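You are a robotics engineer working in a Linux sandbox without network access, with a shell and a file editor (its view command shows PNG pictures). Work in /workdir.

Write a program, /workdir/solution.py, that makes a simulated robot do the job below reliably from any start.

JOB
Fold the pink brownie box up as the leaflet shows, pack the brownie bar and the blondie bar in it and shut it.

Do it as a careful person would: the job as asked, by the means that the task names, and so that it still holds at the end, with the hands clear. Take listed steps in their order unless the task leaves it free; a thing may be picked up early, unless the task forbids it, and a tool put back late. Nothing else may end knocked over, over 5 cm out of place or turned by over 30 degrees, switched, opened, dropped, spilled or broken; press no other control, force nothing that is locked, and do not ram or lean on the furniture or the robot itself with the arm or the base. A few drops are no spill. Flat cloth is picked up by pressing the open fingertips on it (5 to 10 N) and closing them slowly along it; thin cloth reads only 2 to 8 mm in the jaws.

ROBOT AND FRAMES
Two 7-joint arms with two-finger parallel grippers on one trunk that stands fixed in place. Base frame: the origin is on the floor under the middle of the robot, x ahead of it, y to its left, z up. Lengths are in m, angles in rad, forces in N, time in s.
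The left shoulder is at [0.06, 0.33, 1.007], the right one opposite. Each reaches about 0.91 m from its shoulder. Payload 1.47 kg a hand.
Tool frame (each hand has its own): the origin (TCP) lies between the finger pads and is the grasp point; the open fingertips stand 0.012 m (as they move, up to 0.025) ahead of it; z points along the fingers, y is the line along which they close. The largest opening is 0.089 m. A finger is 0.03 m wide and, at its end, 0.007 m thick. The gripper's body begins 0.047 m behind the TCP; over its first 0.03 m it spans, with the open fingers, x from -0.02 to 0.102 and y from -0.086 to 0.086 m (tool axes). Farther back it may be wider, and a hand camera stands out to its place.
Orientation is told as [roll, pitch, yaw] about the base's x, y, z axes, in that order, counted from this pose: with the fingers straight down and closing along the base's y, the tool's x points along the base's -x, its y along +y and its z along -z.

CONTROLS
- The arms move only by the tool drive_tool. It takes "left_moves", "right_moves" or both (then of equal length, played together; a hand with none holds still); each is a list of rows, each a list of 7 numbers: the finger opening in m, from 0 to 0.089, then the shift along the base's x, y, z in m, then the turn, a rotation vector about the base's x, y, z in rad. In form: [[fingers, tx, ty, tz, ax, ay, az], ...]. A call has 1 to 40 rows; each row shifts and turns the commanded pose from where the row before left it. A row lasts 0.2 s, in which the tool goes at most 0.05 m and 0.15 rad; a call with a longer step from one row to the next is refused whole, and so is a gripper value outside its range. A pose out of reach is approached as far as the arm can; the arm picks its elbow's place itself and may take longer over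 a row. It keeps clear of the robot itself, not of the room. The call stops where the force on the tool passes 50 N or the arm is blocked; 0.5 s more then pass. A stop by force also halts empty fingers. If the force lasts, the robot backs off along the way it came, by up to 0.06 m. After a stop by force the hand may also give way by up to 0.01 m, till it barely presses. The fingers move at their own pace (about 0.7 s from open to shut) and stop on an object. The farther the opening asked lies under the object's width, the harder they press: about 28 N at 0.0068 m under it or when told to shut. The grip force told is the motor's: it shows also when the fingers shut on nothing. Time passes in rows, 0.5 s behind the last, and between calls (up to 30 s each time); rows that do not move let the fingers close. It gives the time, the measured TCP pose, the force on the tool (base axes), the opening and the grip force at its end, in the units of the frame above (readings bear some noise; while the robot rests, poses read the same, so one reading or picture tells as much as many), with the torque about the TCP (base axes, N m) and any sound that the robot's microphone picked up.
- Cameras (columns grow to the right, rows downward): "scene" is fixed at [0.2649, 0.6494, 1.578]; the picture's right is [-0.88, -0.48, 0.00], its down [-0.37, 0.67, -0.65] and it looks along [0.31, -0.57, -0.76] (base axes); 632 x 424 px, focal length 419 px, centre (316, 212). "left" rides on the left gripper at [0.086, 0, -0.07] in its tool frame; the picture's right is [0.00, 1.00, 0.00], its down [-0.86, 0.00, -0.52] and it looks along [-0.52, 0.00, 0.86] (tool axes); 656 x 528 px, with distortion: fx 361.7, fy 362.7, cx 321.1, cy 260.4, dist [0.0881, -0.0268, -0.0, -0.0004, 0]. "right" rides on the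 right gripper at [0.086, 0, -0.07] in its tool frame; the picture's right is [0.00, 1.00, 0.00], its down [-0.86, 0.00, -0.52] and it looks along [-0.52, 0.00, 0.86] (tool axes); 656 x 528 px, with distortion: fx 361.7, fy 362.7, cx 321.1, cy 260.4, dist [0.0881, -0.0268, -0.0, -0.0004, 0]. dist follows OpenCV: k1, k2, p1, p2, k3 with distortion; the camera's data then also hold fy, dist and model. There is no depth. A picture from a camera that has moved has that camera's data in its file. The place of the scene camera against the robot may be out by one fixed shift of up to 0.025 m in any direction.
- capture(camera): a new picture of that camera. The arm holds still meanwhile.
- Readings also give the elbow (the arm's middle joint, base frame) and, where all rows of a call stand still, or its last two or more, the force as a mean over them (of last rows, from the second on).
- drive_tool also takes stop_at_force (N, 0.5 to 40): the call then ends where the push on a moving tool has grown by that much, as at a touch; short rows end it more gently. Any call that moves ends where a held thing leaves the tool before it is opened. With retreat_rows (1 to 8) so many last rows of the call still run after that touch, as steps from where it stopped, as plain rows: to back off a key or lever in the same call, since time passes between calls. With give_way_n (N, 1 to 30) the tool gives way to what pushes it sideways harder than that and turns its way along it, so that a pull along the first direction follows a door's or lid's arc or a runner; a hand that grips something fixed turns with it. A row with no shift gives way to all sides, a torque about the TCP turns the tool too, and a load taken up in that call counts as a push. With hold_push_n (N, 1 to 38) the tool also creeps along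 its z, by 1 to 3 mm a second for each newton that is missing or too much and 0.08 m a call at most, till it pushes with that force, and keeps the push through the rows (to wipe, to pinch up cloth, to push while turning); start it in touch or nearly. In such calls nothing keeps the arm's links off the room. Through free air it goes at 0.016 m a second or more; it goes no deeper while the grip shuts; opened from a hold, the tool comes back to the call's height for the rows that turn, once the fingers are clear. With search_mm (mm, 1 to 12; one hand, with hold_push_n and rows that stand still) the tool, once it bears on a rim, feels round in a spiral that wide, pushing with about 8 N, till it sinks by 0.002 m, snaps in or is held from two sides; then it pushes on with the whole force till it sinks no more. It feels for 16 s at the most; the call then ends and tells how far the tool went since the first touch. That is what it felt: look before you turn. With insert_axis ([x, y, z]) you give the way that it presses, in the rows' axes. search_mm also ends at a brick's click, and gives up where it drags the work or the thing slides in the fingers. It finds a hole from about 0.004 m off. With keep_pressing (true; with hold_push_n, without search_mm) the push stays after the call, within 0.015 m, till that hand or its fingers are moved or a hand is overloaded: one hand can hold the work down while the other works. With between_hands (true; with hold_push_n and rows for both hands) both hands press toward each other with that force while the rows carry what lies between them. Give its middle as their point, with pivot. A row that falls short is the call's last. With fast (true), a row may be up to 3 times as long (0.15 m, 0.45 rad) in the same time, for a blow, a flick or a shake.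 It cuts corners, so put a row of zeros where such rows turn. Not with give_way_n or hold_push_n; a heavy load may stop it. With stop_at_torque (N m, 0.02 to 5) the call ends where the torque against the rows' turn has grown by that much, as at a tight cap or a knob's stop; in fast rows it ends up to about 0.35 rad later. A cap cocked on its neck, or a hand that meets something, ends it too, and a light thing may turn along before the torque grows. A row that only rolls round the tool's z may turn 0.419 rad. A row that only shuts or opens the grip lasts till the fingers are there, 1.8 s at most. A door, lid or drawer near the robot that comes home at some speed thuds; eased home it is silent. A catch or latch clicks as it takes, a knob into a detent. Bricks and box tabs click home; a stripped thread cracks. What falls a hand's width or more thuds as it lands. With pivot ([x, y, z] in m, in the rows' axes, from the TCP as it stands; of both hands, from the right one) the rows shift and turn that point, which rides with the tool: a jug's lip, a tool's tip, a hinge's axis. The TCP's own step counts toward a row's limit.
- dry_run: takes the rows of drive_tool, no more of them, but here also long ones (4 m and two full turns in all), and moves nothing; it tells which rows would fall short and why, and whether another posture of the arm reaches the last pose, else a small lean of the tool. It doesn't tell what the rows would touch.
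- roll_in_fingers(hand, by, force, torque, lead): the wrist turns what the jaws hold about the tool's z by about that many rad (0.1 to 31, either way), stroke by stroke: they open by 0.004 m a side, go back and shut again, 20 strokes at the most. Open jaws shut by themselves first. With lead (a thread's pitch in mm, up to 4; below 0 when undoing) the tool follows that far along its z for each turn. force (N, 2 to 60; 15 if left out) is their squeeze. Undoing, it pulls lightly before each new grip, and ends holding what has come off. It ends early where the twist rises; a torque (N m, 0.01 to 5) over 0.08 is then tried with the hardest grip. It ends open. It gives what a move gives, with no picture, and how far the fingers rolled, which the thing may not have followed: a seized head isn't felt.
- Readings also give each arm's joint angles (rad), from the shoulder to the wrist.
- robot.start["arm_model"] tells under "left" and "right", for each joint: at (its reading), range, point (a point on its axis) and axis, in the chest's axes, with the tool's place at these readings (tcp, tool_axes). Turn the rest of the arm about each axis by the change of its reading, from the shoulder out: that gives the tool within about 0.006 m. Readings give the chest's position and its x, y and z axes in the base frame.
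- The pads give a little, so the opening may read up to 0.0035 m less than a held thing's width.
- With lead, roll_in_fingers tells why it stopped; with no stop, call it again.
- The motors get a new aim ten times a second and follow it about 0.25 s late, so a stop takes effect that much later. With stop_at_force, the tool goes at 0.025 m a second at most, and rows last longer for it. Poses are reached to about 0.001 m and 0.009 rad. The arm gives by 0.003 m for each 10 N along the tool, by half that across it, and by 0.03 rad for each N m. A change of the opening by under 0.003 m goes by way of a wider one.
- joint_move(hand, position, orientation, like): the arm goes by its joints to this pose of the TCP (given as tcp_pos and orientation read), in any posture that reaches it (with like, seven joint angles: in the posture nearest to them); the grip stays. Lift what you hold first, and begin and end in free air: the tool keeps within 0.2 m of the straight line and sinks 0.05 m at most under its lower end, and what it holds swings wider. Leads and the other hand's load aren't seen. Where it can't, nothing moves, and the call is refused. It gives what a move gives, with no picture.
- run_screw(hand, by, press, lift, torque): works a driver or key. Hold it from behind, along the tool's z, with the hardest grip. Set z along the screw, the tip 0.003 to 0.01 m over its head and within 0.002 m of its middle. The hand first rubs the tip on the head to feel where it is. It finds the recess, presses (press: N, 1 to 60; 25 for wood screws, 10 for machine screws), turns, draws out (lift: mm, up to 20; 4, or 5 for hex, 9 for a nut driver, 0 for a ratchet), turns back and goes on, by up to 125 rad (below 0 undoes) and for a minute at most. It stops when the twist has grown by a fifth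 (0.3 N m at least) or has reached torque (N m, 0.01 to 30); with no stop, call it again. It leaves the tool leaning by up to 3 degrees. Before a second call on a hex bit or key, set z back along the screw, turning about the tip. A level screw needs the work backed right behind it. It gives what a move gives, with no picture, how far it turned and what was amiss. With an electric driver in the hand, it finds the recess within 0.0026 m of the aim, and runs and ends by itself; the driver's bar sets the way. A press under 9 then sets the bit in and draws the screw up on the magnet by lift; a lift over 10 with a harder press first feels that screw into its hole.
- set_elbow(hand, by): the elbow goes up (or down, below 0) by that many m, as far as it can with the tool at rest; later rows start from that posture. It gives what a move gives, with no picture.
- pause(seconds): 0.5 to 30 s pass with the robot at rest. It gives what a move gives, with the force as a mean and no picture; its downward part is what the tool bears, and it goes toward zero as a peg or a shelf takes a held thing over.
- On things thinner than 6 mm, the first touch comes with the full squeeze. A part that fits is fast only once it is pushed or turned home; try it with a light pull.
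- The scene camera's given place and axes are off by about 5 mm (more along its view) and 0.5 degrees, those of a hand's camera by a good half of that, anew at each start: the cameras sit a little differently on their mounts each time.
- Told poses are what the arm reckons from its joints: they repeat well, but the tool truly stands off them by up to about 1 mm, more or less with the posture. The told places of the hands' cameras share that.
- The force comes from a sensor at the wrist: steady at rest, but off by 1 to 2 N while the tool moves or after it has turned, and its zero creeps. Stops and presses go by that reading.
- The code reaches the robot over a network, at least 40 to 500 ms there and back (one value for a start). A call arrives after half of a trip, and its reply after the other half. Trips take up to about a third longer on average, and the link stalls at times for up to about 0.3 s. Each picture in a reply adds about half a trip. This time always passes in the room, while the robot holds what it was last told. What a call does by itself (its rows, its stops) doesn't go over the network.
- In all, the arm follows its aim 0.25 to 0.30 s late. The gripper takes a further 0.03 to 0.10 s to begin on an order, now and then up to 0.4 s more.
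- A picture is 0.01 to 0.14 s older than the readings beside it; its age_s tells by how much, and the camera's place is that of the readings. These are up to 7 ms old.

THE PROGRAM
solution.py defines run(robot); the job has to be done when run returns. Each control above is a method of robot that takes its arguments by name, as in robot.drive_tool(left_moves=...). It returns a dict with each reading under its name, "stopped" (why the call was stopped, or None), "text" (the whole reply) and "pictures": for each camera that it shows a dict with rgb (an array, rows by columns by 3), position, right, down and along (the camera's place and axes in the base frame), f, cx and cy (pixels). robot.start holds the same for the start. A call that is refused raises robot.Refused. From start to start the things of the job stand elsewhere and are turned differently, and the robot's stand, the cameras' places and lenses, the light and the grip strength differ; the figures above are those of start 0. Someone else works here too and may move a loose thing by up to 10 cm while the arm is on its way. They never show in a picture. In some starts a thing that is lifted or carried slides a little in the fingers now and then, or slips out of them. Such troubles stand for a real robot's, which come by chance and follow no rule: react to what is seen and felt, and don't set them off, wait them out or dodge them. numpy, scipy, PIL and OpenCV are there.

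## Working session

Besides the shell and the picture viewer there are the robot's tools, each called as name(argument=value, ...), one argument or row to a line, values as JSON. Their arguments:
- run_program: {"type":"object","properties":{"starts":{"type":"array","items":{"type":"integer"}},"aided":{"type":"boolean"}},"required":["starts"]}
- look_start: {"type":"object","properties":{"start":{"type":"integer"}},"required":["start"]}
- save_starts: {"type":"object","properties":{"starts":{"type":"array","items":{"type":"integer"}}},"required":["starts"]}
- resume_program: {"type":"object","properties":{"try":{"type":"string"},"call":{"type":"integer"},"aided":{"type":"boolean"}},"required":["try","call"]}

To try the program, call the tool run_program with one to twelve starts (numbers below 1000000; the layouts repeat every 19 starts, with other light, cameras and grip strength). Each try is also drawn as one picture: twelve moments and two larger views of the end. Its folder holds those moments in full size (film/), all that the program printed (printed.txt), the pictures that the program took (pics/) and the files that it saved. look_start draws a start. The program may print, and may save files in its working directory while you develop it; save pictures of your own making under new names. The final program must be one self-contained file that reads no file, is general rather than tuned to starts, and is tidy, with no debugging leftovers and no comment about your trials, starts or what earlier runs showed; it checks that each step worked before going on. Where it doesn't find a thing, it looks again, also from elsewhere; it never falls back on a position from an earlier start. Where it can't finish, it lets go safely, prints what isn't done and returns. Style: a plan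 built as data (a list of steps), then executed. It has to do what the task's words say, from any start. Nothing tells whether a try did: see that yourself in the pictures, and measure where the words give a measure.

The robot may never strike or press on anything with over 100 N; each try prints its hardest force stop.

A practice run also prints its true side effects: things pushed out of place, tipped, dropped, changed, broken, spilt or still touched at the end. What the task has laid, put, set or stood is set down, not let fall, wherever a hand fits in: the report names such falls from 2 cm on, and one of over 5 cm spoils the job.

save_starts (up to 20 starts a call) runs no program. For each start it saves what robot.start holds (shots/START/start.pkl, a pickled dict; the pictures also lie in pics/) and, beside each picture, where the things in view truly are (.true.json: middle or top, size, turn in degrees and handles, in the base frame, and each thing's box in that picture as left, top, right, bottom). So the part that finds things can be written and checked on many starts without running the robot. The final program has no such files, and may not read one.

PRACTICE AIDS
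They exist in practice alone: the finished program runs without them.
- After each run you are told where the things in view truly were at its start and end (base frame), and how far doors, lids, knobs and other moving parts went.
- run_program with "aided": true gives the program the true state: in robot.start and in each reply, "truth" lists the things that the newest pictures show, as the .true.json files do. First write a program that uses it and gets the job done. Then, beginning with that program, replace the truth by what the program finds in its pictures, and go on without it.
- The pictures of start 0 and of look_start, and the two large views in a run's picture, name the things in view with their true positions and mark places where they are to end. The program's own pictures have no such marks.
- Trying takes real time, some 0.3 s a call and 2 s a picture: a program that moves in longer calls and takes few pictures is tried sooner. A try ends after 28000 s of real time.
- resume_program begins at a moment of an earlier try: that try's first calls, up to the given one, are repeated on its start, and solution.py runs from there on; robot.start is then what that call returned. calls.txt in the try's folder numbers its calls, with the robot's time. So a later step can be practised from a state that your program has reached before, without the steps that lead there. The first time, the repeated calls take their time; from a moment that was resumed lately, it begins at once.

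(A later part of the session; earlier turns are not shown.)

```bash
cd /workdir/dev; sed -n 1,290p parts/p4_job.py
```

```text
# ---------------------------------------------------------------- the job

READY = {"left": (vec(410, 200, 0), (1.3, -0.3, -0.8, 2.0, 0.0, 1.3, -2.6)),
         "right": (vec(410, -200, 0), (0.1, -0.3, 0.3, 2.0, 0.0, 1.3, -2.6))}
PARKED = {"left": Pose(vec(0, 170, 225), ACROSS, 60), "right": Pose(vec(-20, -130, 170), turn(Z, -20), 60)}
EASIEST_X = 490.0
UPRIGHT_REACH = 690.0
PAD_GIVE = 0.05
GRIP = 38.0


class Job:
    """The skills, and what is known of the things."""

    def __init__(self, robot):
        self.rig = Rig(robot)
        self.cameras = {name: Camera() for name in ("scene", *HANDS)}
        self.box = make_box()
        self.bars = {name: make_bar(name) for name in ("brownie", "blondie")}
        self.ceiling = max(self.rig.pose(hand).tip[2] for hand in HANDS)
        self.table_edge = self.leaflet = self.slab = self.place = None
        self.locked = False
        self.lifted = set()

    # ---- moving

    def go(self, **ways):
        self.rig.go(self.box.frame, **ways)
        for hand in ways:
            if self.pose(hand).tip[2] > 62 and not self.pose(hand).push.any():
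                self.rig.arms[hand].settle(self.rig.reply)

    def pose(self, hand):
        return self.rig.pose(hand, self.box.frame)

    def over(self, hand, goal, height):
        """Waypoints up to the height and across to above the goal."""
        here = self.pose(hand)
        return [here.moved(0 * Z), here.moved(Z * max(0, height - here.tip[2])), goal.moved(Z * max(0, height - goal.tip[2]))]

    def hop(self, hand, goal, height):
        return self.over(hand, goal, height) + [goal]

    def park(self, aside=0):
        self.rise(110)
        for hand, way in (("right", -1), ("left", 1)):
            spot = PARKED[hand].moved(vec(0, way, 0.5) * aside)
            above = spot.moved((self.pose(hand).tip - spot.tip) * (1, 1, 0))
            self.go(**{hand: [above, spot] if hand == "left" else [spot]})
            self.rig.restore_posture(hand)

    def let_go(self):
        """Ends all pushing and opens fingers that grip something."""
        self.rig.carrying = False
        for hand in HANDS:
            pose, opening = self.pose(hand), self.rig.opening(hand)
            self.go(**{hand: [pose.moved(0 * Z, gap=min(88.9, opening + 16) if opening > pose.gap + 1.5 else pose.gap)] * 2})

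    def rise(self, height):
        self.go(**{hand: self.over(hand, self.pose(hand), height)[:2] for hand in HANDS})

    def lift_hands(self):
        self.rise(self.ceiling - self.box.state["z"])

    def hold(self, hand, spot, force, height=70):
        """Presses the card down at the spot."""
        here = self.pose(hand)
        if not here.push.any() or np.linalg.norm(here.tip - spot.tip) > 6:
            self.go(**{hand: self.over(hand, spot, height)})
            self.look()
            self.go(**{hand: pressing(spot, force)})

    # ---- looking

    def views(self, *names):
        links = np.vstack([arm.links() for arm in self.rig.arms.values()])
        return [View(self.cameras[name], self.rig.robot.capture(camera=name)["pictures"][name], links)
                for name in names or self.cameras]

    def see(self, *guesses):
        return track(self.box, self.views(), *guesses)

    def look(self, *guesses):
        """Makes sure in the middle of a step that the box is where and how it is thought to be."""
        before = self.box.frame
        if not self.see(*guesses):
            raise Trouble("the box does not look as it should")
        if apart(before, self.box.frame) > 15:
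            raise Trouble("the box has moved")

    def regain(self, *guesses):
        """Finds the box from above, with the hands out of the way."""
        for aside in (0, 90):
            self.park(aside)
            if self.see(*guesses):
                return
        raise Trouble("the box is not to be seen")

    def seek(self, bar):
        """Finds a bar that is not where it was thought to be."""
        for shift in (vec(0, 0, 190), vec(-90, 90, 190), vec(60, -110, 190)):
            spot = Pose(np.clip(self.slab.origin + shift, (380, -300, 0), (640, 0, 2000)), turn(Z, -20), 88.9)
            self.go(right=self.over("right", spot.within(self.box.frame), 110))
            if find_bar(bar, self.views(), 320):
                return
        raise Trouble(f"the {bar.name} is not to be seen")

    def survey(self):
        """Finds the blank, the table, the leaflet and the bars, and learns how the cameras sit."""
        rig, box = self.rig, self.box
        self.glance()
        middle = box.frame.out(vec(0, 60, 200)) - 45 * X
        middle[0] = max(middle[0], 410)
        aside = Pose(vec(min(middle[0], 560), middle[1] - 310, middle[2]), turn(Z, -20), 88.9)
        around = []
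        for yaw in (20, 110, 200, 290):
            rig.go(BASE, left=[Pose(middle, turn(Z, yaw), 88.9)], right=[aside])
            around += self.views("left")
            if yaw > 90:
                rig.restore_posture("left")
        others = self.views("right", "scene")
        box.state.update(search(box, around[-1:], 120, range(-30, 31, 3))[1])
        calibrate(box, around, {"x": 30, "y": 30, "z": 30, "yaw": 5})
        self.touch_table()
        calibrate(box, around, {"x": 10, "y": 10, "yaw": 2})
        for view in others:
            calibrate(box, [view], {})
        self.table_edge = find_table_edge(box, around[1:])
        self.leaflet = find_leaflet(box, around + others)
        self.slab = Frame(box.frame.origin + vec(0, -250, SLAB[2] + BAR[2] / 2), 0.0)
        for bar in self.bars.values():
            bar.state.update(zip("xyz", self.slab.origin))
            if not find_bar(bar, around + others, 320):
                self.seek(bar)
        brownie, blondie = (bar.frame for bar in self.bars.values())
        self.slab = Frame((brownie.origin + blondie.origin) / 2, brownie.yaw)

    def glance(self):
        """Brings the arms into their working posture and finds the blank roughly."""
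        self.lift_hands()
        for width in (1.0, 1.7):
            for hand, (point, posture) in READY.items():
                self.rig.swing(hand, Pose(point * (1, width, 1) + self.ceiling * Z, UPRIGHT, 88.9), posture)
            self.cameras = {name: Camera() for name in self.cameras}
            if any(find_blank(self.box, *self.views(name)) > 0.55 for name in self.cameras):
                return
        raise Trouble("the blank is not to be seen")

    def touch_table(self):
        """Takes the table's height from a fingertip that presses on the blank."""
        spot = resting_pose(0, 40, ACROSS)
        self.go(left=[spot.moved(25 * Z)])
        unloaded = self.rig.force("left")[2]
        for depth in range(4, 20, 3):
            self.go(left=[spot.moved(-depth * Z, step=6)])
            force = self.rig.force("left")[2] - unloaded
            if force > 5:
                self.box.state["z"] = self.rig.tip("left")[2] - CARD + PAD_GIVE * force
                self.go(left=[spot.moved(25 * Z)])
                return
        raise Trouble("the table is not where it was seen")

    # ---- placing the box

    def choose_place(self, yaw, least_y, front, overhang):
        """A frame for the box that both hands reach: on the table, short of the leaflet and with the front
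        clear of the bars' slab. The near edge, this far out, lies well on or well off the table."""
        x = max(self.table_edge + 85, min(EASIEST_X, self.leaflet - 195))
        if abs(x - overhang - self.table_edge) < 8:
            x = self.table_edge + overhang - 10
        slab = np.vstack([bar.frame.out(ground(0 * Z, 70, 10)[2:-2].reshape(-1, 3)) for bar in self.bars.values()])
        for y in np.arange(least_y, 320, 5):
            place = Frame(vec(x, y, self.box.state["z"]), yaw)
            across, along, _ = place.into(slab).T
            if np.all(along < np.interp(np.abs(across), *front)):
                break
        return place

    def place_blank(self):
        self.place = self.choose_place(-8, 150, ((85, 135, 150), (-205, -160, 300)), 118)
        self.bring()

    def place_tray(self):
        self.place = self.choose_place(-2, 100, ((95, 150, 170), (-105, -60, 300)), 102)
        self.bring()

    def bring(self):
        """Slides the box to its place."""
        for tolerance in (14, 14, 18, 22, 26, 35):
            if apart(self.box.frame, self.place) < tolerance:
                return
            if self.locked:
                self.pull()
            else:
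                self.drag()
            self.box.state.update(zip("xyz", self.place.origin), yaw=self.place.yaw)
            self.rise(110)
            if not self.see():
                self.regain()
        raise Trouble("the box does not slide into place")

    def drag(self):
        """Slides the blank under the pressing fingertips of both hands."""
        frame, flat = self.box.frame, self.box.state["near side"] < 10
        inboard = np.clip(self.table_edge + 35 - frame.out(155 * Y)[0], 0, 50)
        spots = {"right": resting_pose(0, -105 if flat else -30, turn(Z, -20 - max(0, frame.yaw)) * lean(-Y, 15)),
                 "left": resting_pose(inboard, 155, ACROSS)}
        self.go(**{hand: self.over(hand, spot, 30 if flat else 100) for hand, spot in spots.items()})
        self.look()
        self.go(**{hand: pressing(spot, 12) for hand, spot in spots.items()})
        self.rig.go(BASE, **{hand: carried(self.pose(hand), self.box.frame, self.place, 1.2) for hand in HANDS})

    def pull(self):
        """Slides the tray by its front wall."""
        grip = Pose(vec(0, -78, 30), UPRIGHT, 30)
        self.go(left=self.over("left", PARKED["left"], 225), right=self.over("right", grip, 70))
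        self.look()
        self.go(right=[grip, replace(grip, gap=6), replace(grip, gap=6)])
        way = carried(self.pose("right"), self.box.frame, self.place)
        self.rig.go(BASE, right=way + way[-1:] * 2 + [replace(way[-1], gap=30)] * 2)

    # ---- folding

    def stroke(self, hand, panel, stations):
        """Runs a stroke while the other hand braces the card against it; gives the force at its end."""
        hold, poses = self.pose(OTHER[hand]), panel.stroke(stations)
        brace = [replace(hold, push=hold.push[2] * Z - 0.6 * (pose.push @ panel.inward) * panel.inward) for pose in poses]
        self.go(**{hand: poses, OTHER[hand]: brace})
        return self.rig.force(hand)

    def pry(self, part, panel):
        """Raises a short panel off the table by the friction of a pad pushed against its edge."""
        for squeeze in (14, 14, 18):
            if self.box.state[part] > 12:
                return
            self.go(left=[panel.pad(*touch_edge(0)[0])])
            loaded = self.stroke("left", panel, touch_edge(squeeze) + [(angle, -2, 0, 8, squeeze, 0.31 * squeeze) for angle in (14, 60)])
            free = self.stroke("left", panel, [(60, 0, 0, 8, 0, 0), (50, 10, 0, 8, 0, 0), (22, 12, 0, 8, 0, 0)])
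            self.look({part: 24 if np.linalg.norm(loaded - free) > 2 else 0})
        if self.box.state[part] <= 12:
            raise Trouble("its edge does not come off the table")

    def crease(self, panel, angle, seconds):
        """Bends a half-raised panel to the angle and holds it there; it springs about half of the way back."""
        stations = [(22, 10, 9, 8, 0, 0), (22, 0, 9, 8, 0, 0), (40, -1, 9, 8, 3, 3), (70, 0, 9, 8, 0, 4)]
        self.stroke("left", panel, stations + [(angle, 0, 9, 5, 0, 4)] * (1 + seconds * 5))
        self.go(left=[panel.pad(now, 0, 9, 5, 0, 0) for now in np.linspace(angle - 15, angle * 0.4, 6)]
                + [panel.pad(angle * 0.4, 0, 9, 5, 0, 0).moved(45 * Z)])

    def fold_side(self, side):
        panel = Panel(vec(76, 22, 0) * (side, 1, 1), -side * X, 46, ACROSS)
        self.go(left=self.over("left", panel.pad(*touch_edge(0)[0]), 70))
        self.hold("right", resting_pose(-35 * side, -22, lean(-Y, 30)), 28, 25)
        self.pry(SIDES[side] + " side", panel)
        self.crease(panel, 135, 6)

    def fold_ear(self, side, end):
        """Sweeps an ear of a raised side round and holds it bent back, so that it stays square."""
        hand, wrist = ("left", ALONG) if end > 0 else ("right", UPRIGHT)

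        def at(angle, off=0.0):
            along, normal = vec(-side * sin(angle), end * cos(angle), 0), vec(side * cos(angle), end * sin(angle), 0)
            stand_off = HALF + off + np.abs(normal) @ vec(15, 7, 0)
            return Pose(vec(80 * side, 78 * end, 16) + np.interp(angle, (0, 60), (45, 34)) * along + stand_off * normal,
                        lean(end * Y, 12) * wrist, 0.0)
        self.go(**{hand: self.over(hand, at(0, 14), 70)})
        if end > 0:
            self.hold("right", resting_pose(0, -35, lean(-Y, 25)), 15, 25)
        else:
            self.hold_tray()
        sweep = [at(angle) for angle in np.linspace(0, 163, 14)]
        self.go(**{hand: [at(0, 14)] * 2 + sweep + sweep[-1:] * 18})
        self.go(**{hand: [at(angle) for angle in (145, 120, 95, 70)] + [at(70).moved(55 * Z)]})

    def hold_tray(self):
        self.hold("left", resting_pose(0, 35, lean(Y, 15) * ACROSS), 25)

    def raise_front(self):
        panel = Panel(-81.5 * Y, Y, 99.5, UPRIGHT)
        self.go(right=self.over("right", panel.pad(*touch_edge(0)[0]), 90))
        self.hold_tray()
        if self.box.state["front wall"] < 20:
            self.go(right=[panel.pad(*touch_edge(0)[0])])
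            self.stroke("right", panel, touch_edge(7) + [(6, -2, 0, 8, 7, 0.4), (17, -3, 0, 8, 7, 1), (2, -2, 0, 8, 7, 0), (2, 6, 0, 8, 0, 0)])
            self.stroke("right", panel, touch_edge(5) + [(15, -3, 2, 25, 5, 1), (40, -3, 9, 25, 0, 2)])
        else:
            self.stroke("right", panel, [(15, 12, 9, 25, 0, 0), (20, -3, 9, 25, 0, 0), (40, -3, 9, 25, 0, 2)])
        self.stroke("right", panel, [(45, -3, 9, 25, 0, 2), (55, -2, 9, 20, 0, 2), (75, -2, 9, 8, 0, 2)] + [(94, -2, 9, 8, 0, 2)] * 8)
```

```bash
cd /workdir/dev; sed -n 290,560p parts/p4_job.py
```

```text
        self.stroke("right", panel, [(45, -3, 9, 25, 0, 2), (55, -2, 9, 20, 0, 2), (75, -2, 9, 8, 0, 2)] + [(94, -2, 9, 8, 0, 2)] * 8)
        self.go(right=[panel.pad(now, 0, 9, 8, 0, 0) for now in np.linspace(80, 35, 4)] + [panel.pad(35, 0, 9, 8, 0, 0).moved(58 * Z)])

    def lock_front(self):
        """Rolls the inner wall over the ears and clicks its tabs home, while the left hand
        bears on the back ears, which keeps the sides upright."""
        angles, ears = dict(self.box.state), Pose(vec(0, 82, 52), ACROSS, 88.9, step=6)
        self.go(left=self.hop("left", ears.moved(12 * Z), 75))
        self.go(left=[ears, replace(ears, push=-6 * Z), Pose(vec(0, 82, 43), ACROSS, 77, -6 * Z, 5),
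                      Pose(vec(0, 82, 36.5), ACROSS, 77, -11 * Z, 5)])
        self.look({"near side": 91, "far side": 91})
        wall, bend = angles["front wall"], np.clip(angles["wall top"] + angles["inner wall"], 0, 90)
        self.go(right=self.hop("right", rolling_pose(wall - 14, max(0, bend - 25), 18), 110)
                + [rolling_pose(now, bend) for now in np.linspace(wall, 90, 6)])
        for bends in (np.linspace(bend, 90, 10)[1:], (100, 110), (120, 130), (140, 150)):
            self.go(right=[rolling_pose(90, now) for now in bends])
        for station in ((-49, 12, 4), (-52, 6, 8), (-56, 6, 8), (-60, 8, 8, 0), (-66, 9, 8, 0), (-72, 10, 6, 0), (-74, 10, 0, 0),
                        (-74, 7, 0, 0), (-74, 7, 0, 0, 10), (-74, 6, 6, 0, 12), (-74, 5, 10, 0, 12)):
            self.go(right=[pinching_pose(*station)])
        self.go(right=[Pose(vec(0, -78, 8), UPRIGHT, 24)])
        self.go(right=[Pose(vec(0, -78, 65), UPRIGHT, 24), Pose(vec(0, -76, 60), UPRIGHT, 0)])
        for x in (0, -42, 42):
            top = Pose(vec(x, -76, 51), UPRIGHT, 0)
            self.go(right=self.over("right", top, 60) + [replace(top, push=-force * Z, step=4) for force in (3, 8, 14, 22, 32, 32, 32)])
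            if self.rig.heard.count("click") >= 2:
                break
        self.go(right=[top.moved(30 * Z)], left=[self.pose("left").moved(50 * Z)])
        if "click" not in self.rig.heard:
            raise Trouble("the tabs did not click")
        self.locked = True
        self.box.state.update({"wall top": 90.0, "inner wall": 90.0})

    def fold_wing(self, side):
        """Bends a wing only to upright: it has to stay springy, since its friction is what keeps the lid shut."""
        panel = Panel(vec(71.8 * side, 235, 0), -side * X, 37.9, ACROSS)
        self.make_way(panel)
        self.hold("right", resting_pose(35, 190, lean(-Y, 30)) if side < 0 else resting_pose(-10, 185, turn(Z, -25) * lean(-Y, 30)), 28, 75)
        self.pry(SIDES[side] + " wing", panel)
        self.crease(panel, 92, 0)

    def make_way(self, panel):
        """Draws the right hand back over the tray and takes the left one to a panel of the lid."""
        self.go(right=self.over("right", Pose(vec(0, np.clip(self.pose("right").tip[1], 0, 90), 80), lean(-Y, 20), 0), 75))
        self.go(left=self.over("left", panel.pad(*touch_edge(0)[0]), 70))

    def fold_flap(self):
        panel = Panel(282.3 * Y, -Y, 39.2, ALONG)
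        self.make_way(panel)
        self.hold("right", resting_pose(0, 190, lean(-Y, 30)), 28, 75)
        self.pry("flap", panel)
        panel = replace(panel, gap=0.0, lead=-6.5)
        self.go(left=self.hop("left", panel.pad(22, 10, 9, 8, 0, 0), 32))
        self.crease(panel, 150, 5)

    def raise_back(self):
        """Starts the back wall's crease by turning the lid at its near wing, then pushes the lid over."""
        lid = Panel(81.5 * Y, -Y, 201, ACROSS, 0.0, -15.0)

        def on_wing(angle, gap):
            point = lid.hinge + vec(-71.8 - 0.3 * gap, 0, HALF) + 115 * lid.radial(angle) + 14 * lid.tangent(angle)
            return Pose(point, lean(Y, 20 - angle) * ACROSS, gap)
        self.hold("right", resting_pose(0, 10, lean(-Y, 25)), 25, 75)
        if self.box.state["back wall"] < 20:
            self.go(left=self.hop("left", on_wing(0, 48), 70))
            self.go(left=[on_wing(0, 48), on_wing(0, 0)])
            self.go(left=[on_wing(angle, 0) for angle in range(0, 55, 6)] + [on_wing(54, 0)] * 15)
            self.go(left=[on_wing(angle, 0) for angle in (46, 38, 30)] + [on_wing(30, 48)])
        self.get_behind(lid)
        self.stroke("left", lid, [(11, 15, 22, 25, 0, 0), (11, 1, 22, 25, 0, 0), (55, 1, 25, 25, 0, 0), (80, 0, 25, 25, 0, 0)])
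        self.stroke("left", lid, [(80, 0, 25, 25, 0, 0)] + [(104, 0, 25, 25, 0, 0)] * 20)
        self.go(left=[lid.pad(now, 3, 25, 25, 0, 0) for now in range(90, 15, -10)])

    def get_behind(self, lid):
        """Takes the left hand round to the outside of the lid."""
        _, along, height = self.pose("left").tip
        self.go(left=self.hop("left", lid.pad(11, 15, 22, 25, 0, 0), 0 if along > 260 and height < 50 else max(135, height)))

    # ---- packing and shutting

    def grip_on(self, bar):
        """The right hand's pose round a bar, in the bar's frame; for a far bar it leans toward the shoulder."""
        frame = bar.frame
        toward = (self.rig.arms["right"].points[1] * 1e3 - frame.origin) * (1, 1, 0)
        tilt = np.clip((np.linalg.norm(toward) - UPRIGHT_REACH) / 4.5, 0, 25)
        rot = lean(toward, tilt) * turn(Z, (frame.yaw + 195) % 180 - 195)
        return Pose(frame.origin - (4 - 0.3 * tilt) * Z, rot, 70).within(frame)

    def pack(self, name):
        bar = self.bars[name]
        if bar.name in self.lifted and self.packed(bar):
            return
        grip = self.pick_up(bar)
        source = grip.out_of(bar.frame)
        try:
            self.put_in(bar, grip)
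        except Trouble:
            if self.rig.carrying and self.holds_bar():
                self.go(right=self.over("right", source.within(self.box.frame), 70))
                self.set_down(source.within(self.box.frame))
            raise
        if not self.packed(bar):
            raise Trouble("the bar does not lie in the box")

    def pick_up(self, bar):
        """Grips the bar where it is seen from just above; gives the grip in the bar's frame."""
        for _ in range(4):
            before = bar.frame
            self.go(right=self.over("right", self.grip_on(bar).out_of(before).within(self.box.frame), 80))
            if not find_bar(bar, self.views(), 320):
                self.seek(bar)
            elif apart(before, replace(bar.frame, yaw=before.yaw)) < 40:
                break
        on_slab = np.all(np.abs(self.slab.into(bar.frame.origin))[:2] < SLAB[:2] / 2)
        bar.state["z"] = self.box.state["z"] + BAR[2] / 2 + (SLAB[2] if on_slab else CARD if self.inside(bar) else 0)
        grip = replace(self.grip_on(bar), gap=58 if self.inside(bar) else 70)
        self.rig.go(bar.frame, right=[grip.moved(60 * Z), replace(grip, step=20)])
        grip = replace(grip, gap=GRIP)
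        self.rig.go(bar.frame, right=[grip] * 2)
        self.lifted.add(bar.name)
        if not self.holds_bar():
            raise Trouble("the bar is not in the fingers")
        self.rig.carrying = True
        return grip

    def holds_bar(self):
        return GRIP + 0.3 < self.rig.opening("right") < 50 and self.rig.reply["right_gripper_force"] > 1.2

    def put_in(self, bar, grip):
        """Carries the bar low over the table, then over the wall, and lays it in the free half of the box."""
        other = self.other_than(bar)
        side = -1 if self.inside(other) and self.box.frame.into(other.frame.origin)[0] > 0 else 1
        turned = np.degrees(grip.rot.as_euler("zyx")[0])
        bed = grip.out_of(Frame(vec(30 * side, 0, CARD + BAR[2] / 2), -90 + 180 * round(turned / 180)))
        start = self.pose("right").moved(28 * Z)
        short = max(0, 1 - 145 / np.abs(start.tip[:2]).max())
        brink = start.moved(short * (bed.tip - start.tip) * (1, 1, 0))
        self.go(right=[start, brink, bed.moved((brink.tip - bed.tip) * (1, 1, 0) + 57 * Z), bed.moved(57 * Z)])
        if not self.see():
            raise Trouble("the box does not look as it should")
        self.go(right=[bed.moved(57 * Z)])
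        free = self.rig.force("right")[2]
        self.go(right=[bed.moved(30 * Z, step=14)])
        if self.rig.force("right")[2] > free + 4:
            raise Trouble("something is in the bar's way")
        self.set_down(bed)

    def set_down(self, bed):
        """Lowers the bar until it is borne, and lets it go."""
        free = self.rig.force("right")[2]
        for height in (10, 0):
            self.go(right=[bed.moved(height * Z, step=4 + height)])
            if self.rig.force("right")[2] > free + 4:
                break
        self.rig.carrying = False
        self.go(right=[replace(self.pose("right"), gap=53)] * 2)

    def other_than(self, bar):
        return next(each for each in self.bars.values() if each is not bar)

    def inside(self, bar):
        return np.abs(self.box.frame.into(bar.frame.origin)).max() < 60

    def packed(self, bar):
        """Looks into the box. The bar has to lie in it and, if it is the first, to leave one half free."""
        self.go(right=self.over("right", Pose(vec(0, -40, 130), turn(Z, -20), 88.9), 80))
        self.rig.restore_posture("right")
        before = dict(bar.state)
        bar.state.update(zip("xyz", self.box.frame.out((CARD + BAR[2] / 2) * Z)))
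        if not find_bar(bar, self.views("right"), 60) or not self.inside(bar):
            bar.state = before
            return False
        across = self.box.frame.into(bar.points())[:, 0]
        return self.inside(self.other_than(bar)) or across.min() > -4 or across.max() < 4 or np.abs(across).max() > 66

    def shut_lid(self):
        """Brings the lid over with both wings squeezed in, tucks the flap behind the front wall and presses it home."""
        back = Panel(vec(64, 81.5, 0), -Y, 201, ACROSS, 76.0, -15.0)
        lid = replace(back, hinge=vec(64, 81.5, 48), length=153)
        slanted = lean(-Y, 25)
        self.get_behind(back)
        self.hold("right", Pose(vec(0, -73, 52.5), slanted, 0), 20, 80)
        self.stroke("left", back, [(11, 15, 22, 25, 0, 0), (14, 2, 22, 25, 0, 0), (30, 1, 25, 25, 0, 0), (90, 0, 33, 25, 0, 0)])
        self.stroke("left", lid, [(90, 0, 33, 25, 0, 0), (122, 0, 33, 28, 0, 0)])
        self.go(left=[cupping_pose(122, 100)],
                right=self.over("right", Pose(vec(-125, -75, 80), lean(-Y, 10), 0), 80) + [poking_pose(122, 120).moved(0 * Z), poking_pose(122, 100)])
        self.look({"back wall": 90, "lid": 31})
        squeeze = [(122, 90, 1), (122, 80, 4), (122, 73, 7), (122, 67.5, 11), (122, 67.5, 11)]
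        lower = [(angle, 67.5, 11) for angle in range(126, 159, 4)]
        for stations in (squeeze, lower, [(158, 90)]):
            self.go(left=[cupping_pose(*station) for station in stations], right=[poking_pose(*station) for station in stations])
        self.look({"lid": 67, "near wing": 88, "far wing": 88})
        self.go(left=[cupping_pose(163, 90, 0, 5)], right=[Pose(vec(-110, -105, 70), UPRIGHT, 0), Pose(vec(0, -105, 57), slanted, 0)])
        self.go(right=[Pose(vec(0, -76, 56), slanted, 0, step=8)])
        self.go(left=[cupping_pose(170, 90, 0, 5)], right=[Pose(vec(0, -79, 56), slanted, 0, step=1)])
        self.go(right=[Pose(vec(0, -130, 80), turn(Z, -15) * slanted, 0)])
        for angle in (175, 180, 182):
            self.go(left=[cupping_pose(angle, 90, 0, 5)])
        self.park()


# ---------------------------------------------------------------- the plan

@dataclass
class Step:
    """A skill with its arguments. For each part that it folds: the angle to be expected, and the least that will do."""
    title: str
    skill: object
    arguments: tuple = ()
    folds: dict = field(default_factory=dict)


PLAN = [
    Step("find the blank and the bars", Job.survey),
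    Step("slide the blank to where both hands reach it", Job.place_blank),
    Step("fold the near side up", Job.fold_side, (-1,), {"near side": (78, 64)}),
    Step("fold the far side up", Job.fold_side, (1,), {"far side": (78, 64)}),
    Step("turn the far back ear in", Job.fold_ear, (1, 1), {"far back ear": (90, 70)}),
    Step("turn the near back ear in", Job.fold_ear, (-1, 1), {"near back ear": (90, 70)}),
    Step("turn the far front ear in", Job.fold_ear, (1, -1), {"far front ear": (90, 65)}),
    Step("turn the near front ear in", Job.fold_ear, (-1, -1), {"near front ear": (90, 65)}),
    Step("fold the front wall up", Job.raise_front, (), {"front wall": (44, 30)}),
    Step("roll the inner wall over and lock it", Job.lock_front, (),
         {"front wall": (90, 82), "wall top": (90, 0), "inner wall": (90, 0)}),
    Step("slide the tray to where both hands reach the lid", Job.place_tray),
    Step("fold the near wing up", Job.fold_wing, (-1,), {"near wing": (45, 32)}),
    Step("fold the far wing up", Job.fold_wing, (1,), {"far wing": (45, 32)}),
    Step("fold the flap up", Job.fold_flap, (), {"flap": (92, 76)}),
    Step("fold the back wall up", Job.raise_back, (), {"back wall": (41, 28), "lid": (6, -20)}),
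    Step("pack the brownie bar", Job.pack, ("brownie",)),
    Step("pack the blondie bar", Job.pack, ("blondie",)),
    Step("shut the lid", Job.shut_lid, (), {"back wall": (90, 80), "lid": (90, 84), "near wing": (90, 70), "far wing": (90, 70)}),
]
ATTEMPTS = 4


def carry_out(job, step):
    """Does the step and checks it; after a trouble it finds the box anew and tries again. Tells whether it worked."""
    state = job.box.state
    stages = [{part: state[part] + share * (angle - state[part]) for part, (angle, _) in step.folds.items()}
              for share in (1, 0, 0.3, 0.7)][:4 if step.folds else 1]

    def unfolded():
        return [part for part, (_, least) in step.folds.items() if job.box.state[part] < least]
    for attempt in range(ATTEMPTS):
        try:
            if job.place and (attempt or apart(job.box.frame, job.place) > 45):
                job.let_go()
                job.regain(*stages[1:] + stages[:1])
                job.bring()
            step.skill(job, *step.arguments)
            if step.folds and (not job.see(*stages[:2]) or unfolded()):
                job.regain(*stages)
            if not unfolded():
                return True
            print(f"{step.title}: the {unfolded()[0]} has not stayed folded")
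        except (Trouble, job.rig.robot.Refused) as trouble:
            print(f"{step.title}: {trouble}")
    return False


def run(robot):
    job = Job(robot)
    for number, step in enumerate(PLAN):
        if not carry_out(job, step):
            with suppress(Trouble, robot.Refused):
                job.let_go()
                job.lift_hands()
            print("Not done:", "; ".join(step.title for step in PLAN[number:]))
            return
    print("The box is folded, packed and shut.")
```

```bash
cd /workdir/dev; cat parts/p2_vision.py
```

```text
# ---------------------------------------------------------------- the things

CARD = 2.8
HALF = CARD / 2
BAR = vec(100, 46, 20)
SLAB = vec(130, 190, 6)
SIDES = {-1: "near", 1: "far"}
ENDS = {-1: "front", 1: "back"}


@dataclass
class Part:
    """A panel of the flat blank. The box's frame is at the middle of its floor, with y toward the lid."""
    parent: str
    hinge: np.ndarray
    outward: np.ndarray
    outline: list


def blank_parts():
    def mirrored(points):
        return [(-x, y) for x, y in reversed(points)]

    def whole(*half):
        return list(half) + mirrored(half)
    parts = {
        "floor": Part("", 0 * Y, Y, whole((76.3, -81.5), (76.3, 81.5))),
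        "front wall": Part("floor", -81.5 * Y, -Y, whole((76.7, -129.4), (76.7, -81.5))),
        "wall top": Part("front wall", -129.4 * Y, -Y, whole((73.7, -136.2), (73.7, -129.4))),
        "inner wall": Part("wall top", -136.2 * Y, -Y, whole((24, -181.8), (27, -184.8), (56.8, -184.8), (59.8, -181.8),
                                                             (70.7, -181.8), (73.7, -136.2))),
        "back wall": Part("floor", 81.5 * Y, Y, whole((75, 81.5), (75, 129.6))),
        "lid": Part("back wall", 129.6 * Y, Y, whole((72, 129.6), (72, 282.8))),
        "flap": Part("lid", 282.3 * Y, Y, whole((67.4, 282.8), (55.2, 322.9))),
    }
    for side, name in SIDES.items():
        placed = list if side > 0 else mirrored
        parts[name + " side"] = Part("floor", 76.3 * side * X, side * X,
                                     placed([(76.3, -78), (124.3, -78), (124.3, 78), (76.3, 78)]))
        parts[name + " front ear"] = Part(name + " side", -78 * Y, -Y,
                                          placed([(79.5, -137.5), (112.4, -137.5), (122.4, -117.5), (122.4, -78), (79.5, -78)]))
        parts[name + " back ear"] = Part(name + " side", 78 * Y, Y,
                                         placed([(79.5, 78), (122.4, 78), (122.4, 114.2), (112.4, 134.2), (79.5, 134.2)]))
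        parts[name + " wing"] = Part("lid", 71.8 * side * X, side * X,
                                     placed([(72, 132.3), (92, 147.3), (104.3, 165), (112, 180.3), (112, 260.8), (72, 276.8)]))
    return parts


class Thing:
    """Flat faces of one colour. The state holds the place (mm), the turn and the hinge angles (degrees)."""

    def __init__(self, name, parts, faces):
        self.name, self.parts = name, parts
        self.state = dict.fromkeys(["x", "y", "z", "yaw", "pitch", "roll", *parts], 0.0)
        self.faces, points, owners = [], [], []
        for part, corners in faces:
            first = len(points)
            for start, end in zip(corners, np.roll(corners, -1, axis=0)):
                points += list(np.linspace(start, end, int(np.linalg.norm(end - start) / 6) + 1, endpoint=False))
            self.faces.append(np.arange(first, len(points)))
            owners += [list(parts).index(part)] * (len(points) - first)
        self.flat, self.owners = np.array(points), np.array(owners)
        self.following = np.concatenate([np.roll(face, -1) for face in self.faces])

    @property
    def frame(self):
        return Frame(vec(*(self.state[axis] for axis in "xyz")), self.state["yaw"])

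    def points(self, **changes):
        """The points round all faces, in the base frame."""
        state = {**self.state, **changes}
        attitude = Rotation.from_euler("xyz", [state["roll"], state["pitch"], state["yaw"]], degrees=True)
        placed = {"": (attitude.as_matrix(), vec(*(state[axis] for axis in "xyz")))}
        for name, part in self.parts.items():
            (rot, shift), hinge = placed[part.parent], part.hinge + HALF * Z
            own = cv2.Rodrigues(np.radians(state[name]) * vec(part.outward[1], -part.outward[0], 0))[0]
            placed[name] = rot @ own, shift + rot @ (hinge - own @ hinge)
        rots, shifts = (np.array(column)[self.owners] for column in zip(*(placed[name] for name in self.parts)))
        return np.einsum("nij,nj->ni", rots, self.flat) + shifts


def layer(outline, height):
    return np.array([(x, y, height) for x, y in outline], float)


def make_box():
    parts = blank_parts()
    return Thing("box", parts, [(name, face) for name, part in parts.items()
                                for face in (layer(part.outline, CARD), layer(part.outline, 0)[::-1])])


def make_bar(name):
    outline = np.array([(1, -1), (1, 1), (-1, 1), (-1, -1)]) * BAR[:2] / 2
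    top, foot = layer(outline, BAR[2] / 2), layer(outline, -BAR[2] / 2)
    faces = [top, foot[::-1]] + [np.array([foot[k - 1], foot[k], top[k], top[k - 1]]) for k in range(4)]
    return Thing(name, {"body": Part("", 0 * Y, Y, list(outline))}, [("body", face) for face in faces])


# ---------------------------------------------------------------- seeing

def ramp(values, low, high):
    return np.clip((values - low) / (high - low), 0, 1)


def sample(image, pixels):
    pixels = np.clip(pixels, -99, 9999).astype(np.float32)
    return cv2.remap(image, pixels[..., 0], pixels[..., 1], cv2.INTER_LINEAR)


def fill(shape, polygons):
    mask = np.zeros(shape, np.float32)
    for polygon in polygons:
        if len(polygon) > 2:
            cv2.fillPoly(mask, [np.round(np.clip(polygon, -2e4, 2e4) * 8).astype(np.int32)], 1.0, shift=3)
    return mask


@dataclass
class Camera:
    """What is learnt of a camera: how it sits on its mount (mm, degrees) and its colour cast."""
    mount: np.ndarray = field(default_factory=lambda: np.zeros(6))
    white: np.ndarray = None


class View:
    """One picture, with the places of the arms' links that may hide things in it."""
    NEAREST = 15.0
    LINK_RADIUS = 90.0

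    def __init__(self, camera, picture, links):
        self.camera, self.links = camera, links
        self.position = vec(*picture["position"]) * 1e3
        self.axes = np.array([picture["right"], picture["down"], picture["along"]], float)
        self.focal = vec(picture["f"], picture.get("fy", picture["f"]))
        self.centre = vec(picture["cx"], picture["cy"])
        self.distortion = vec(*picture.get("dist", (0, 0)))
        rgb = cv2.GaussianBlur(np.asarray(picture["rgb"], np.float32), (0, 0), 0.8)
        if camera.white is None:
            grey = rgb[np.ptp(rgb, axis=2) < 0.25 * rgb.max(axis=2)]
            camera.white = np.median(grey[grey[:, 1] >= np.percentile(grey[:, 1], 60)], axis=0)
        rgb /= camera.white
        self.red, green, blue = cv2.split(rgb / np.float32(np.percentile(rgb[::4, ::4, 0], 85)))
        self.shape, self.colours = self.red.shape, (self.red, green, blue)
        self.cache = {}

    def project(self, points):
        """The pixels of the points, and the mm that a pixel spans at each."""
        local = (points - self.position) @ self.axes.T - self.camera.mount[:3]
        local = local @ cv2.Rodrigues(np.radians(self.camera.mount[3:]))[0]
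        flat = local[..., :2] / np.maximum(local[..., 2:], 1.0)
        square = np.minimum(np.sum(flat ** 2, axis=-1, keepdims=True), 1.7)
        stretch = 1 + square * (self.distortion[0] + square * self.distortion[1])
        return self.centre + self.focal * flat * stretch, local[..., 2] / self.focal[0]

    def maps(self, name):
        """For the thing of that name: a picture in which its edges stand out, and the evidence,
        which is 1 on its colour, -1 where something else is plainly seen and 0 where it may be hidden."""
        if name not in self.cache:
            red, green, blue = self.colours
            total = red + green + blue + 0.02
            magenta, warmth = (red + blue - 2 * green) / total, (red - blue) / total
            plain = ramp(red, 0.35, 0.5)
            if name == "box":
                contrast, like = 2 * red + blue - 3 * green, ramp(magenta, 0.05, 0.1) * ramp(red, 0.28, 0.38)
            elif name == "blondie":
                contrast, like = green - blue, ramp(warmth, 0.14, 0.22) * ramp(magenta, 0.07, 0.03) * ramp(red, 0.3, 0.5)
            else:
                contrast = -red - 4 * magenta
                like = (ramp((red - green) / total, 0.04, 0.065) * ramp(magenta, 0.11, 0.08)
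                        * ramp((green - blue) / total, 0.11, 0.08) * ramp(red, 0.85, 0.7))
            if name != "box":
                like = cv2.morphologyEx(cv2.medianBlur(like, 3), cv2.MORPH_CLOSE, np.ones((7, 7)))
                plain = np.maximum(plain, ramp(magenta, 0.11, 0.13))
            for pixel, scale in zip(*self.project(self.links)):
                if scale * self.focal[0] > self.LINK_RADIUS:
                    cv2.circle(plain, tuple(int(value) for value in pixel), int(self.LINK_RADIUS / scale), 0.0, -1)
            self.cache[name] = contrast, like - (1 - like) * plain
        return self.cache[name]

    def silhouette(self, thing, points):
        """The mask of the thing's faces that look toward the camera, and those faces."""
        pixels, scale = self.project(points)
        turning = np.sum(np.cross(points - self.position, points[thing.following] - self.position)
                         * (points[np.concatenate([face * 0 + face[0] for face in thing.faces])] - self.position), axis=1)
        faces = [face[scale[face] * self.focal[0] > self.NEAREST] for face in thing.faces if turning[face].sum() < 0]
        return fill(self.shape, [pixels[face] for face in faces]), faces

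    def agreement(self, thing, **changes):
        """The evidence that the thing covers in this state, in square mm."""
        scale = (self.position[2] - thing.state["z"]) / max(-self.axes[2, 2], 0.5) / self.focal[0]
        return np.sum(self.silhouette(thing, thing.points(**changes))[0] * self.maps(thing.name)[1]) * scale ** 2

    def edges(self, thing, reach):
        """Seeks the thing's outline within reach (mm). Gives a function for how far the outline is off
        the edges found (mm), their weights, and the number of places where an edge should have been seen."""
        points, (contrast, evidence) = thing.points(), self.maps(thing.name)
        mask, faces = self.silhouette(thing, points)
        pixels, scale = self.project(points)
        chosen = np.concatenate(faces + [[0]])
        along = pixels[thing.following[chosen]] - pixels[chosen]
        middle, scale = pixels[chosen] + along / 2, np.maximum(scale[chosen], 0.05)
        normal = along[:, ::-1] * (-1, 1) / (np.linalg.norm(along, axis=1, keepdims=True) + 1e-9)

        def across(image, offsets):
            return sample(image, middle[:, None] + offsets[..., None] * normal[:, None])
        beside = np.maximum(2.5, 2.5 / scale)[:, None] * vec(-1, 1, 2)
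        outline = np.all(np.abs(across(mask + 1, beside) - (2, 1, 1)) < 0.2, axis=1)
        offsets = np.maximum(0.6, reach / scale / 20)[:, None] * np.arange(-25, 26)
        like, level = np.maximum(across(evidence, offsets), 0), across(contrast, offsets)
        fall = np.maximum(level[:, 4:-6] - level[:, 6:-4], 0)
        offsets, step = offsets[:, 5:-5], like[:, :-10] - like[:, 10:]
        merit = fall * (step > 0.5) * np.maximum(0, 1 - (offsets / (1 + 1.2 * reach / scale[:, None])) ** 2)
        peak = fall ** 2 * (np.abs(np.arange(41) - merit.argmax(axis=1)[:, None]) <= 3) + 1e-12
        found = middle + normal * (np.sum(peak * offsets, axis=1) / peak.sum(axis=1))[:, None]
        hit = outline & (merit.max(axis=1) > 0)
        due = hit | outline & np.all(np.abs(across(evidence, beside * 1.5)) > 0.6, axis=1)

        def misses(now):
            places = self.project((now[chosen[hit]] + now[thing.following[chosen[hit]]]) / 2)[0]
            return np.sum((places - found[hit]) * normal[hit], axis=1) * scale[hit]
        misses.debug = chosen[hit], found[hit], middle[due & ~hit]
        return misses, 1 / (4 + 2 * scale[hit] ** 2), due.sum()


def fit(thing, views, spreads, reaches, cameras=()):
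    """Lays the thing's outline on the edges in the views, by changing the parts of its state named in spreads
    and the mounts of the cameras (each given with its spread in mm). Gives for each view the number of places
    where outline and edge meet and the number where they should."""
    free = [(thing.state, key, spread) for key, spread in spreads.items()]
    free += [(camera.mount, k, spread if k < 3 else 0.7) for camera, spread in cameras for k in range(6)]
    gone = np.zeros(len(free))
    for reach in reaches:
        finders, weights, due = zip(*(view.edges(thing, reach) for view in views))

        def misses():
            points = thing.points()
            return np.concatenate([finder(points) for finder in finders])
        base, slopes, step = misses(), [], np.zeros(len(free))
        for values, key, spread in free:
            values[key] += 0.01 * spread
            slopes.append((misses() - base) / 0.01)
            values[key] -= 0.01 * spread
        slopes = np.array(slopes)
        for width in reach * vec(2, 1, 0.7, 0.5, 0.5, 0.5):
            weighted = slopes * np.concatenate(weights) / (1 + ((base + step @ slopes) / width) ** 2) ** 2
            step = -np.linalg.solve(weighted @ slopes.T + np.eye(len(free)), weighted @ base + gone)
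        gone += step
        for (values, key, spread), change in zip(free, step):
            values[key] += change * spread
    return np.array([np.sum(np.abs(finder(thing.points())) < 2.5) for finder in finders]), np.array(due)


def ground(centre, span, cell):
    """A level grid round the centre; its columns run along x and its rows along y."""
    steps = np.arange(-(span // cell), span // cell + 1) * cell
    return centre + steps[None, :, None] * X + steps[:, None, None] * Y


def search(thing, views, span, turns, cell=4.0):
    """Tries every place within the span and every one of the turns. Gives the best score,
    which is about 1 for each view with the whole thing in it, and that state."""
    origin, best = thing.frame.origin, (-np.inf, None)
    size = int((np.linalg.norm(thing.points() - origin, axis=1).max() + 30) // cell)
    places = ground(origin, span, cell)
    plane = ground(origin, span + size * cell, cell)
    floors = [sample(view.maps(thing.name)[1], view.project(plane)[0]) for view in views]
    for by in turns:
        points = thing.points(yaw=thing.state["yaw"] + by)
        score = -0.02 * np.tanh(np.linalg.norm(places - origin, axis=2) / 10 + abs(by) / 3)
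        for view, floor in zip(views, floors):
            rays = points - view.position
            cast = view.position + rays * (origin[2] - view.position[2]) / np.minimum(rays[:, 2:], -5)
            inside = fill((2 * size + 1,) * 2, [(cast[face] - origin)[:, :2] / cell + size for face in thing.faces])
            ring = cv2.dilate(inside, np.ones((7, 7))) - inside
            template = 0.6 * inside / (inside.sum() + 1) - 0.4 * ring / (ring.sum() + 1)
            score += cv2.matchTemplate(floor, template.astype(np.float32), cv2.TM_CCORR)
        if score.max() > best[0]:
            x, y, z = places.reshape(-1, 3)[score.argmax()]
            best = score.max(), {"x": x, "y": y, "z": z, "yaw": thing.state["yaw"] + by}
    return best


def find_blank(box, view):
    """Places the flat blank from one view. The size at which it appears tells the table's height."""
    count, _, stats, middles = cv2.connectedComponentsWithStats((view.maps(box.name)[1] > 0.5).astype(np.uint8))
    if count < 2:
        return 0.0
    ray = np.append((middles[1 + stats[1:, cv2.CC_STAT_AREA].argmax()] - view.centre) / view.focal, 1) @ view.axes
    trials = []
    for height in range(600, 960, 30):
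        box.state.update(zip("xyz", view.position + ray * (height - view.position[2]) / min(ray[2], -0.1)), yaw=0.0)
        trials.append(search(box, [view], 200, range(-180, 180, 6), 8.0))
    score, state = max(trials, key=lambda trial: trial[0])
    box.state.update(state)
    fit(box, [view], {"x": 50, "y": 50, "z": 50, "yaw": 10}, (25, 15, 8, 4))
    return score


def calibrate(box, views, spreads):
    """Learns how a camera sits from its views of the flat blank; with spreads, the blank's place as well."""
    camera = views[0].camera
    if not spreads:
        seen = search(box, views, 70, [0])[1]
        camera.mount[:3] += views[0].axes @ (box.frame.origin - vec(*(seen[axis] for axis in "xyz")))
    met, due = fit(box, views, spreads, (25, 15, 8, 5, 3, 3), [(camera, 5 if spreads else 15)])
    if np.any(met < 0.7 * due) or met.sum() < 50:
        raise Trouble("the pictures of the blank do not agree")


def measure(box, views, part):
    """The angle of the part that agrees best with the views; where they can't tell, the one it is thought to have."""
    return max(range(0, 121, 6), key=lambda angle: sum(view.agreement(box, **{part: angle}) for view in views)
               - 10 * min(abs(angle - box.state[part]), 40))


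def track(box, views, *guesses):
    """Updates the box's place and measures the parts named in the guesses at their angles, the likeliest first.
    Tells whether the outline then fits the views."""
    before, trials = box.state, []
    for rank, guess in enumerate(guesses or ({},)):
        box.state = {**before, **guess}
        for place in ({}, search(box, views, 140, range(-24, 25, 4))[1]):
            box.state = {**before, **guess, **place}
            fit(box, views, {"x": 4, "y": 4, "yaw": 2}, (8,))
            for part in guess:
                box.state[part] = measure(box, views, part)
            spreads = {part: 6 if part in guess else 3 if box.state[part] > 10 else 0.5 for part in list(box.parts)[1:]}
            met, due = map(sum, fit(box, views, {"x": 3, "y": 3, "yaw": 1.5, **spreads}, (8, 5, 3, 3)))
            trials.append((2 * met - due - 8 * (rank > 0), met > max(45, 0.65 * due), box.state))
    _, fits, state = max(trials, key=lambda trial: trial[0])
    box.state = state if fits else before
    return fits


def find_bar(bar, views, span):
    """Seeks a bar within the span of where it was thought to be; tells whether it was found."""
    before = dict(bar.state)
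    score, state = search(bar, views, span, range(-90, 90, 15))
    bar.state.update(state)
    met, due = map(sum, fit(bar, views, {"x": 10, "y": 10, "yaw": 10}, (8, 5, 3)))
    if score > 0.45 and met > max(22, 0.4 * due):
        return True
    bar.state = before
    return False


def find_table_edge(box, views):
    """The x at which the dark floor gives way to the table."""
    plane = ground(box.frame.origin, 320, 2.0)[40:-40:4, :150]
    seen = np.max([sample(view.red, view.project(plane)[0]) for view in views], axis=0)
    rise = np.mean((seen[:, 4:] - seen[:, :-4]) * (seen[:, :-4] > 0.05) * (np.roll(seen, 3, axis=1)[:, :-4] > 0), axis=0)
    return plane[0, rise.argmax() + 2 if rise.max() > 0.08 else 0, 0]


def find_leaflet(box, views):
    """The least x of the leaflet's pink drawings, as seen against the table."""
    plane, least = ground(box.frame.origin + 280 * X, 280, 2.0), np.inf
    for view in views:
        blank = cv2.dilate(view.silhouette(box, box.points())[0], np.ones((15, 15)))
        marks = cv2.erode(view.maps(box.name)[1] * (1 - blank) * (view.red > 0.5), np.ones((4, 4)))
        least = np.min(plane[sample(marks, view.project(plane)[0]) > 0.9, 0], initial=least)
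    return least
```

```bash
cd /workdir/dev; cat offs.py; python3 offs.py 044 | cut -c1-260 | head -60; cat brief.py
```

```text
import sys,glob,numpy as np
from scipy.spatial.transform import Rotation
np.set_printoptions(precision=1,suppress=True,linewidth=200)
for d in sorted(glob.glob(f'/workdir/runs/{sys.argv[1]}*')):
    print(d); last={}
    for x in map(eval,open(d+'/joints.txt')):
        for h in ('left','right'):
            c=x['cmd'][h]
            if c[2][2]>784+62 and not any(c[4]) and x['tag'] in('hold','rise','park','make_way','fold_side','fold_ear','pull'):
                o=np.array(x[h+'_tcp_pos'])*1e3-c[0]
                r=np.degrees((Rotation.from_euler('xyz',x[h+'_orientation'])*Rotation.from_rotvec(c[1]).inv()).as_rotvec())
                if np.linalg.norm(o-last.get(h,0))>2: print('  ',x['call'],x['tag'],h,o,r); last[h]=o
/workdir/runs/044_start1
# brief.py run-glob : one line per step with worst vision error, angles, troubles
import sys,glob,re,numpy as np
for d in sorted(glob.glob(f'/workdir/runs/{sys.argv[1]}*')):
    o=d.split('/')[-1]
    for blk in open(d+'/log.txt').read().split('STEP ')[1:]:
        E=[list(map(float,m[0].split()))[:2]+[float(m[1])] for m in re.findall(r'(?:SEE|SURVEY).*?ERR\[(.*?)\](\S+)',blk)]
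        A=dict(re.findall(r' ([A-Z]{2,3})=(-?\d+)',blk)); o+=f" |{blk.split()[0]}:"
        if E:
            w=max(E,key=lambda e:np.hypot(e[0],e[1])+3*abs(e[2]))
            if np.hypot(w[0],w[1])+3*abs(w[2])>2.5 or blk[0]=='0': o+='(%g,%g,%g)'%tuple(w)
        o+=''.join(k+v for k,v in A.items() if len(A)<4)+''.join(' !'+t[:50] for t in re.findall(r'TROUBLE (.*)',blk))+'T'*blk.count('USED TRUTH')
    print(o)Traceback (most recent call last):
  File "/workdir/dev/offs.py", line 6, in <module>
    for x in map(eval,open(d+'/joints.txt')):
             ~~~^^^^^^^^^^^^^^^^^^^^^^^^^^^^
  File "<string>", line 1, in <module>
NameError: name 'Frame' is not defined
```

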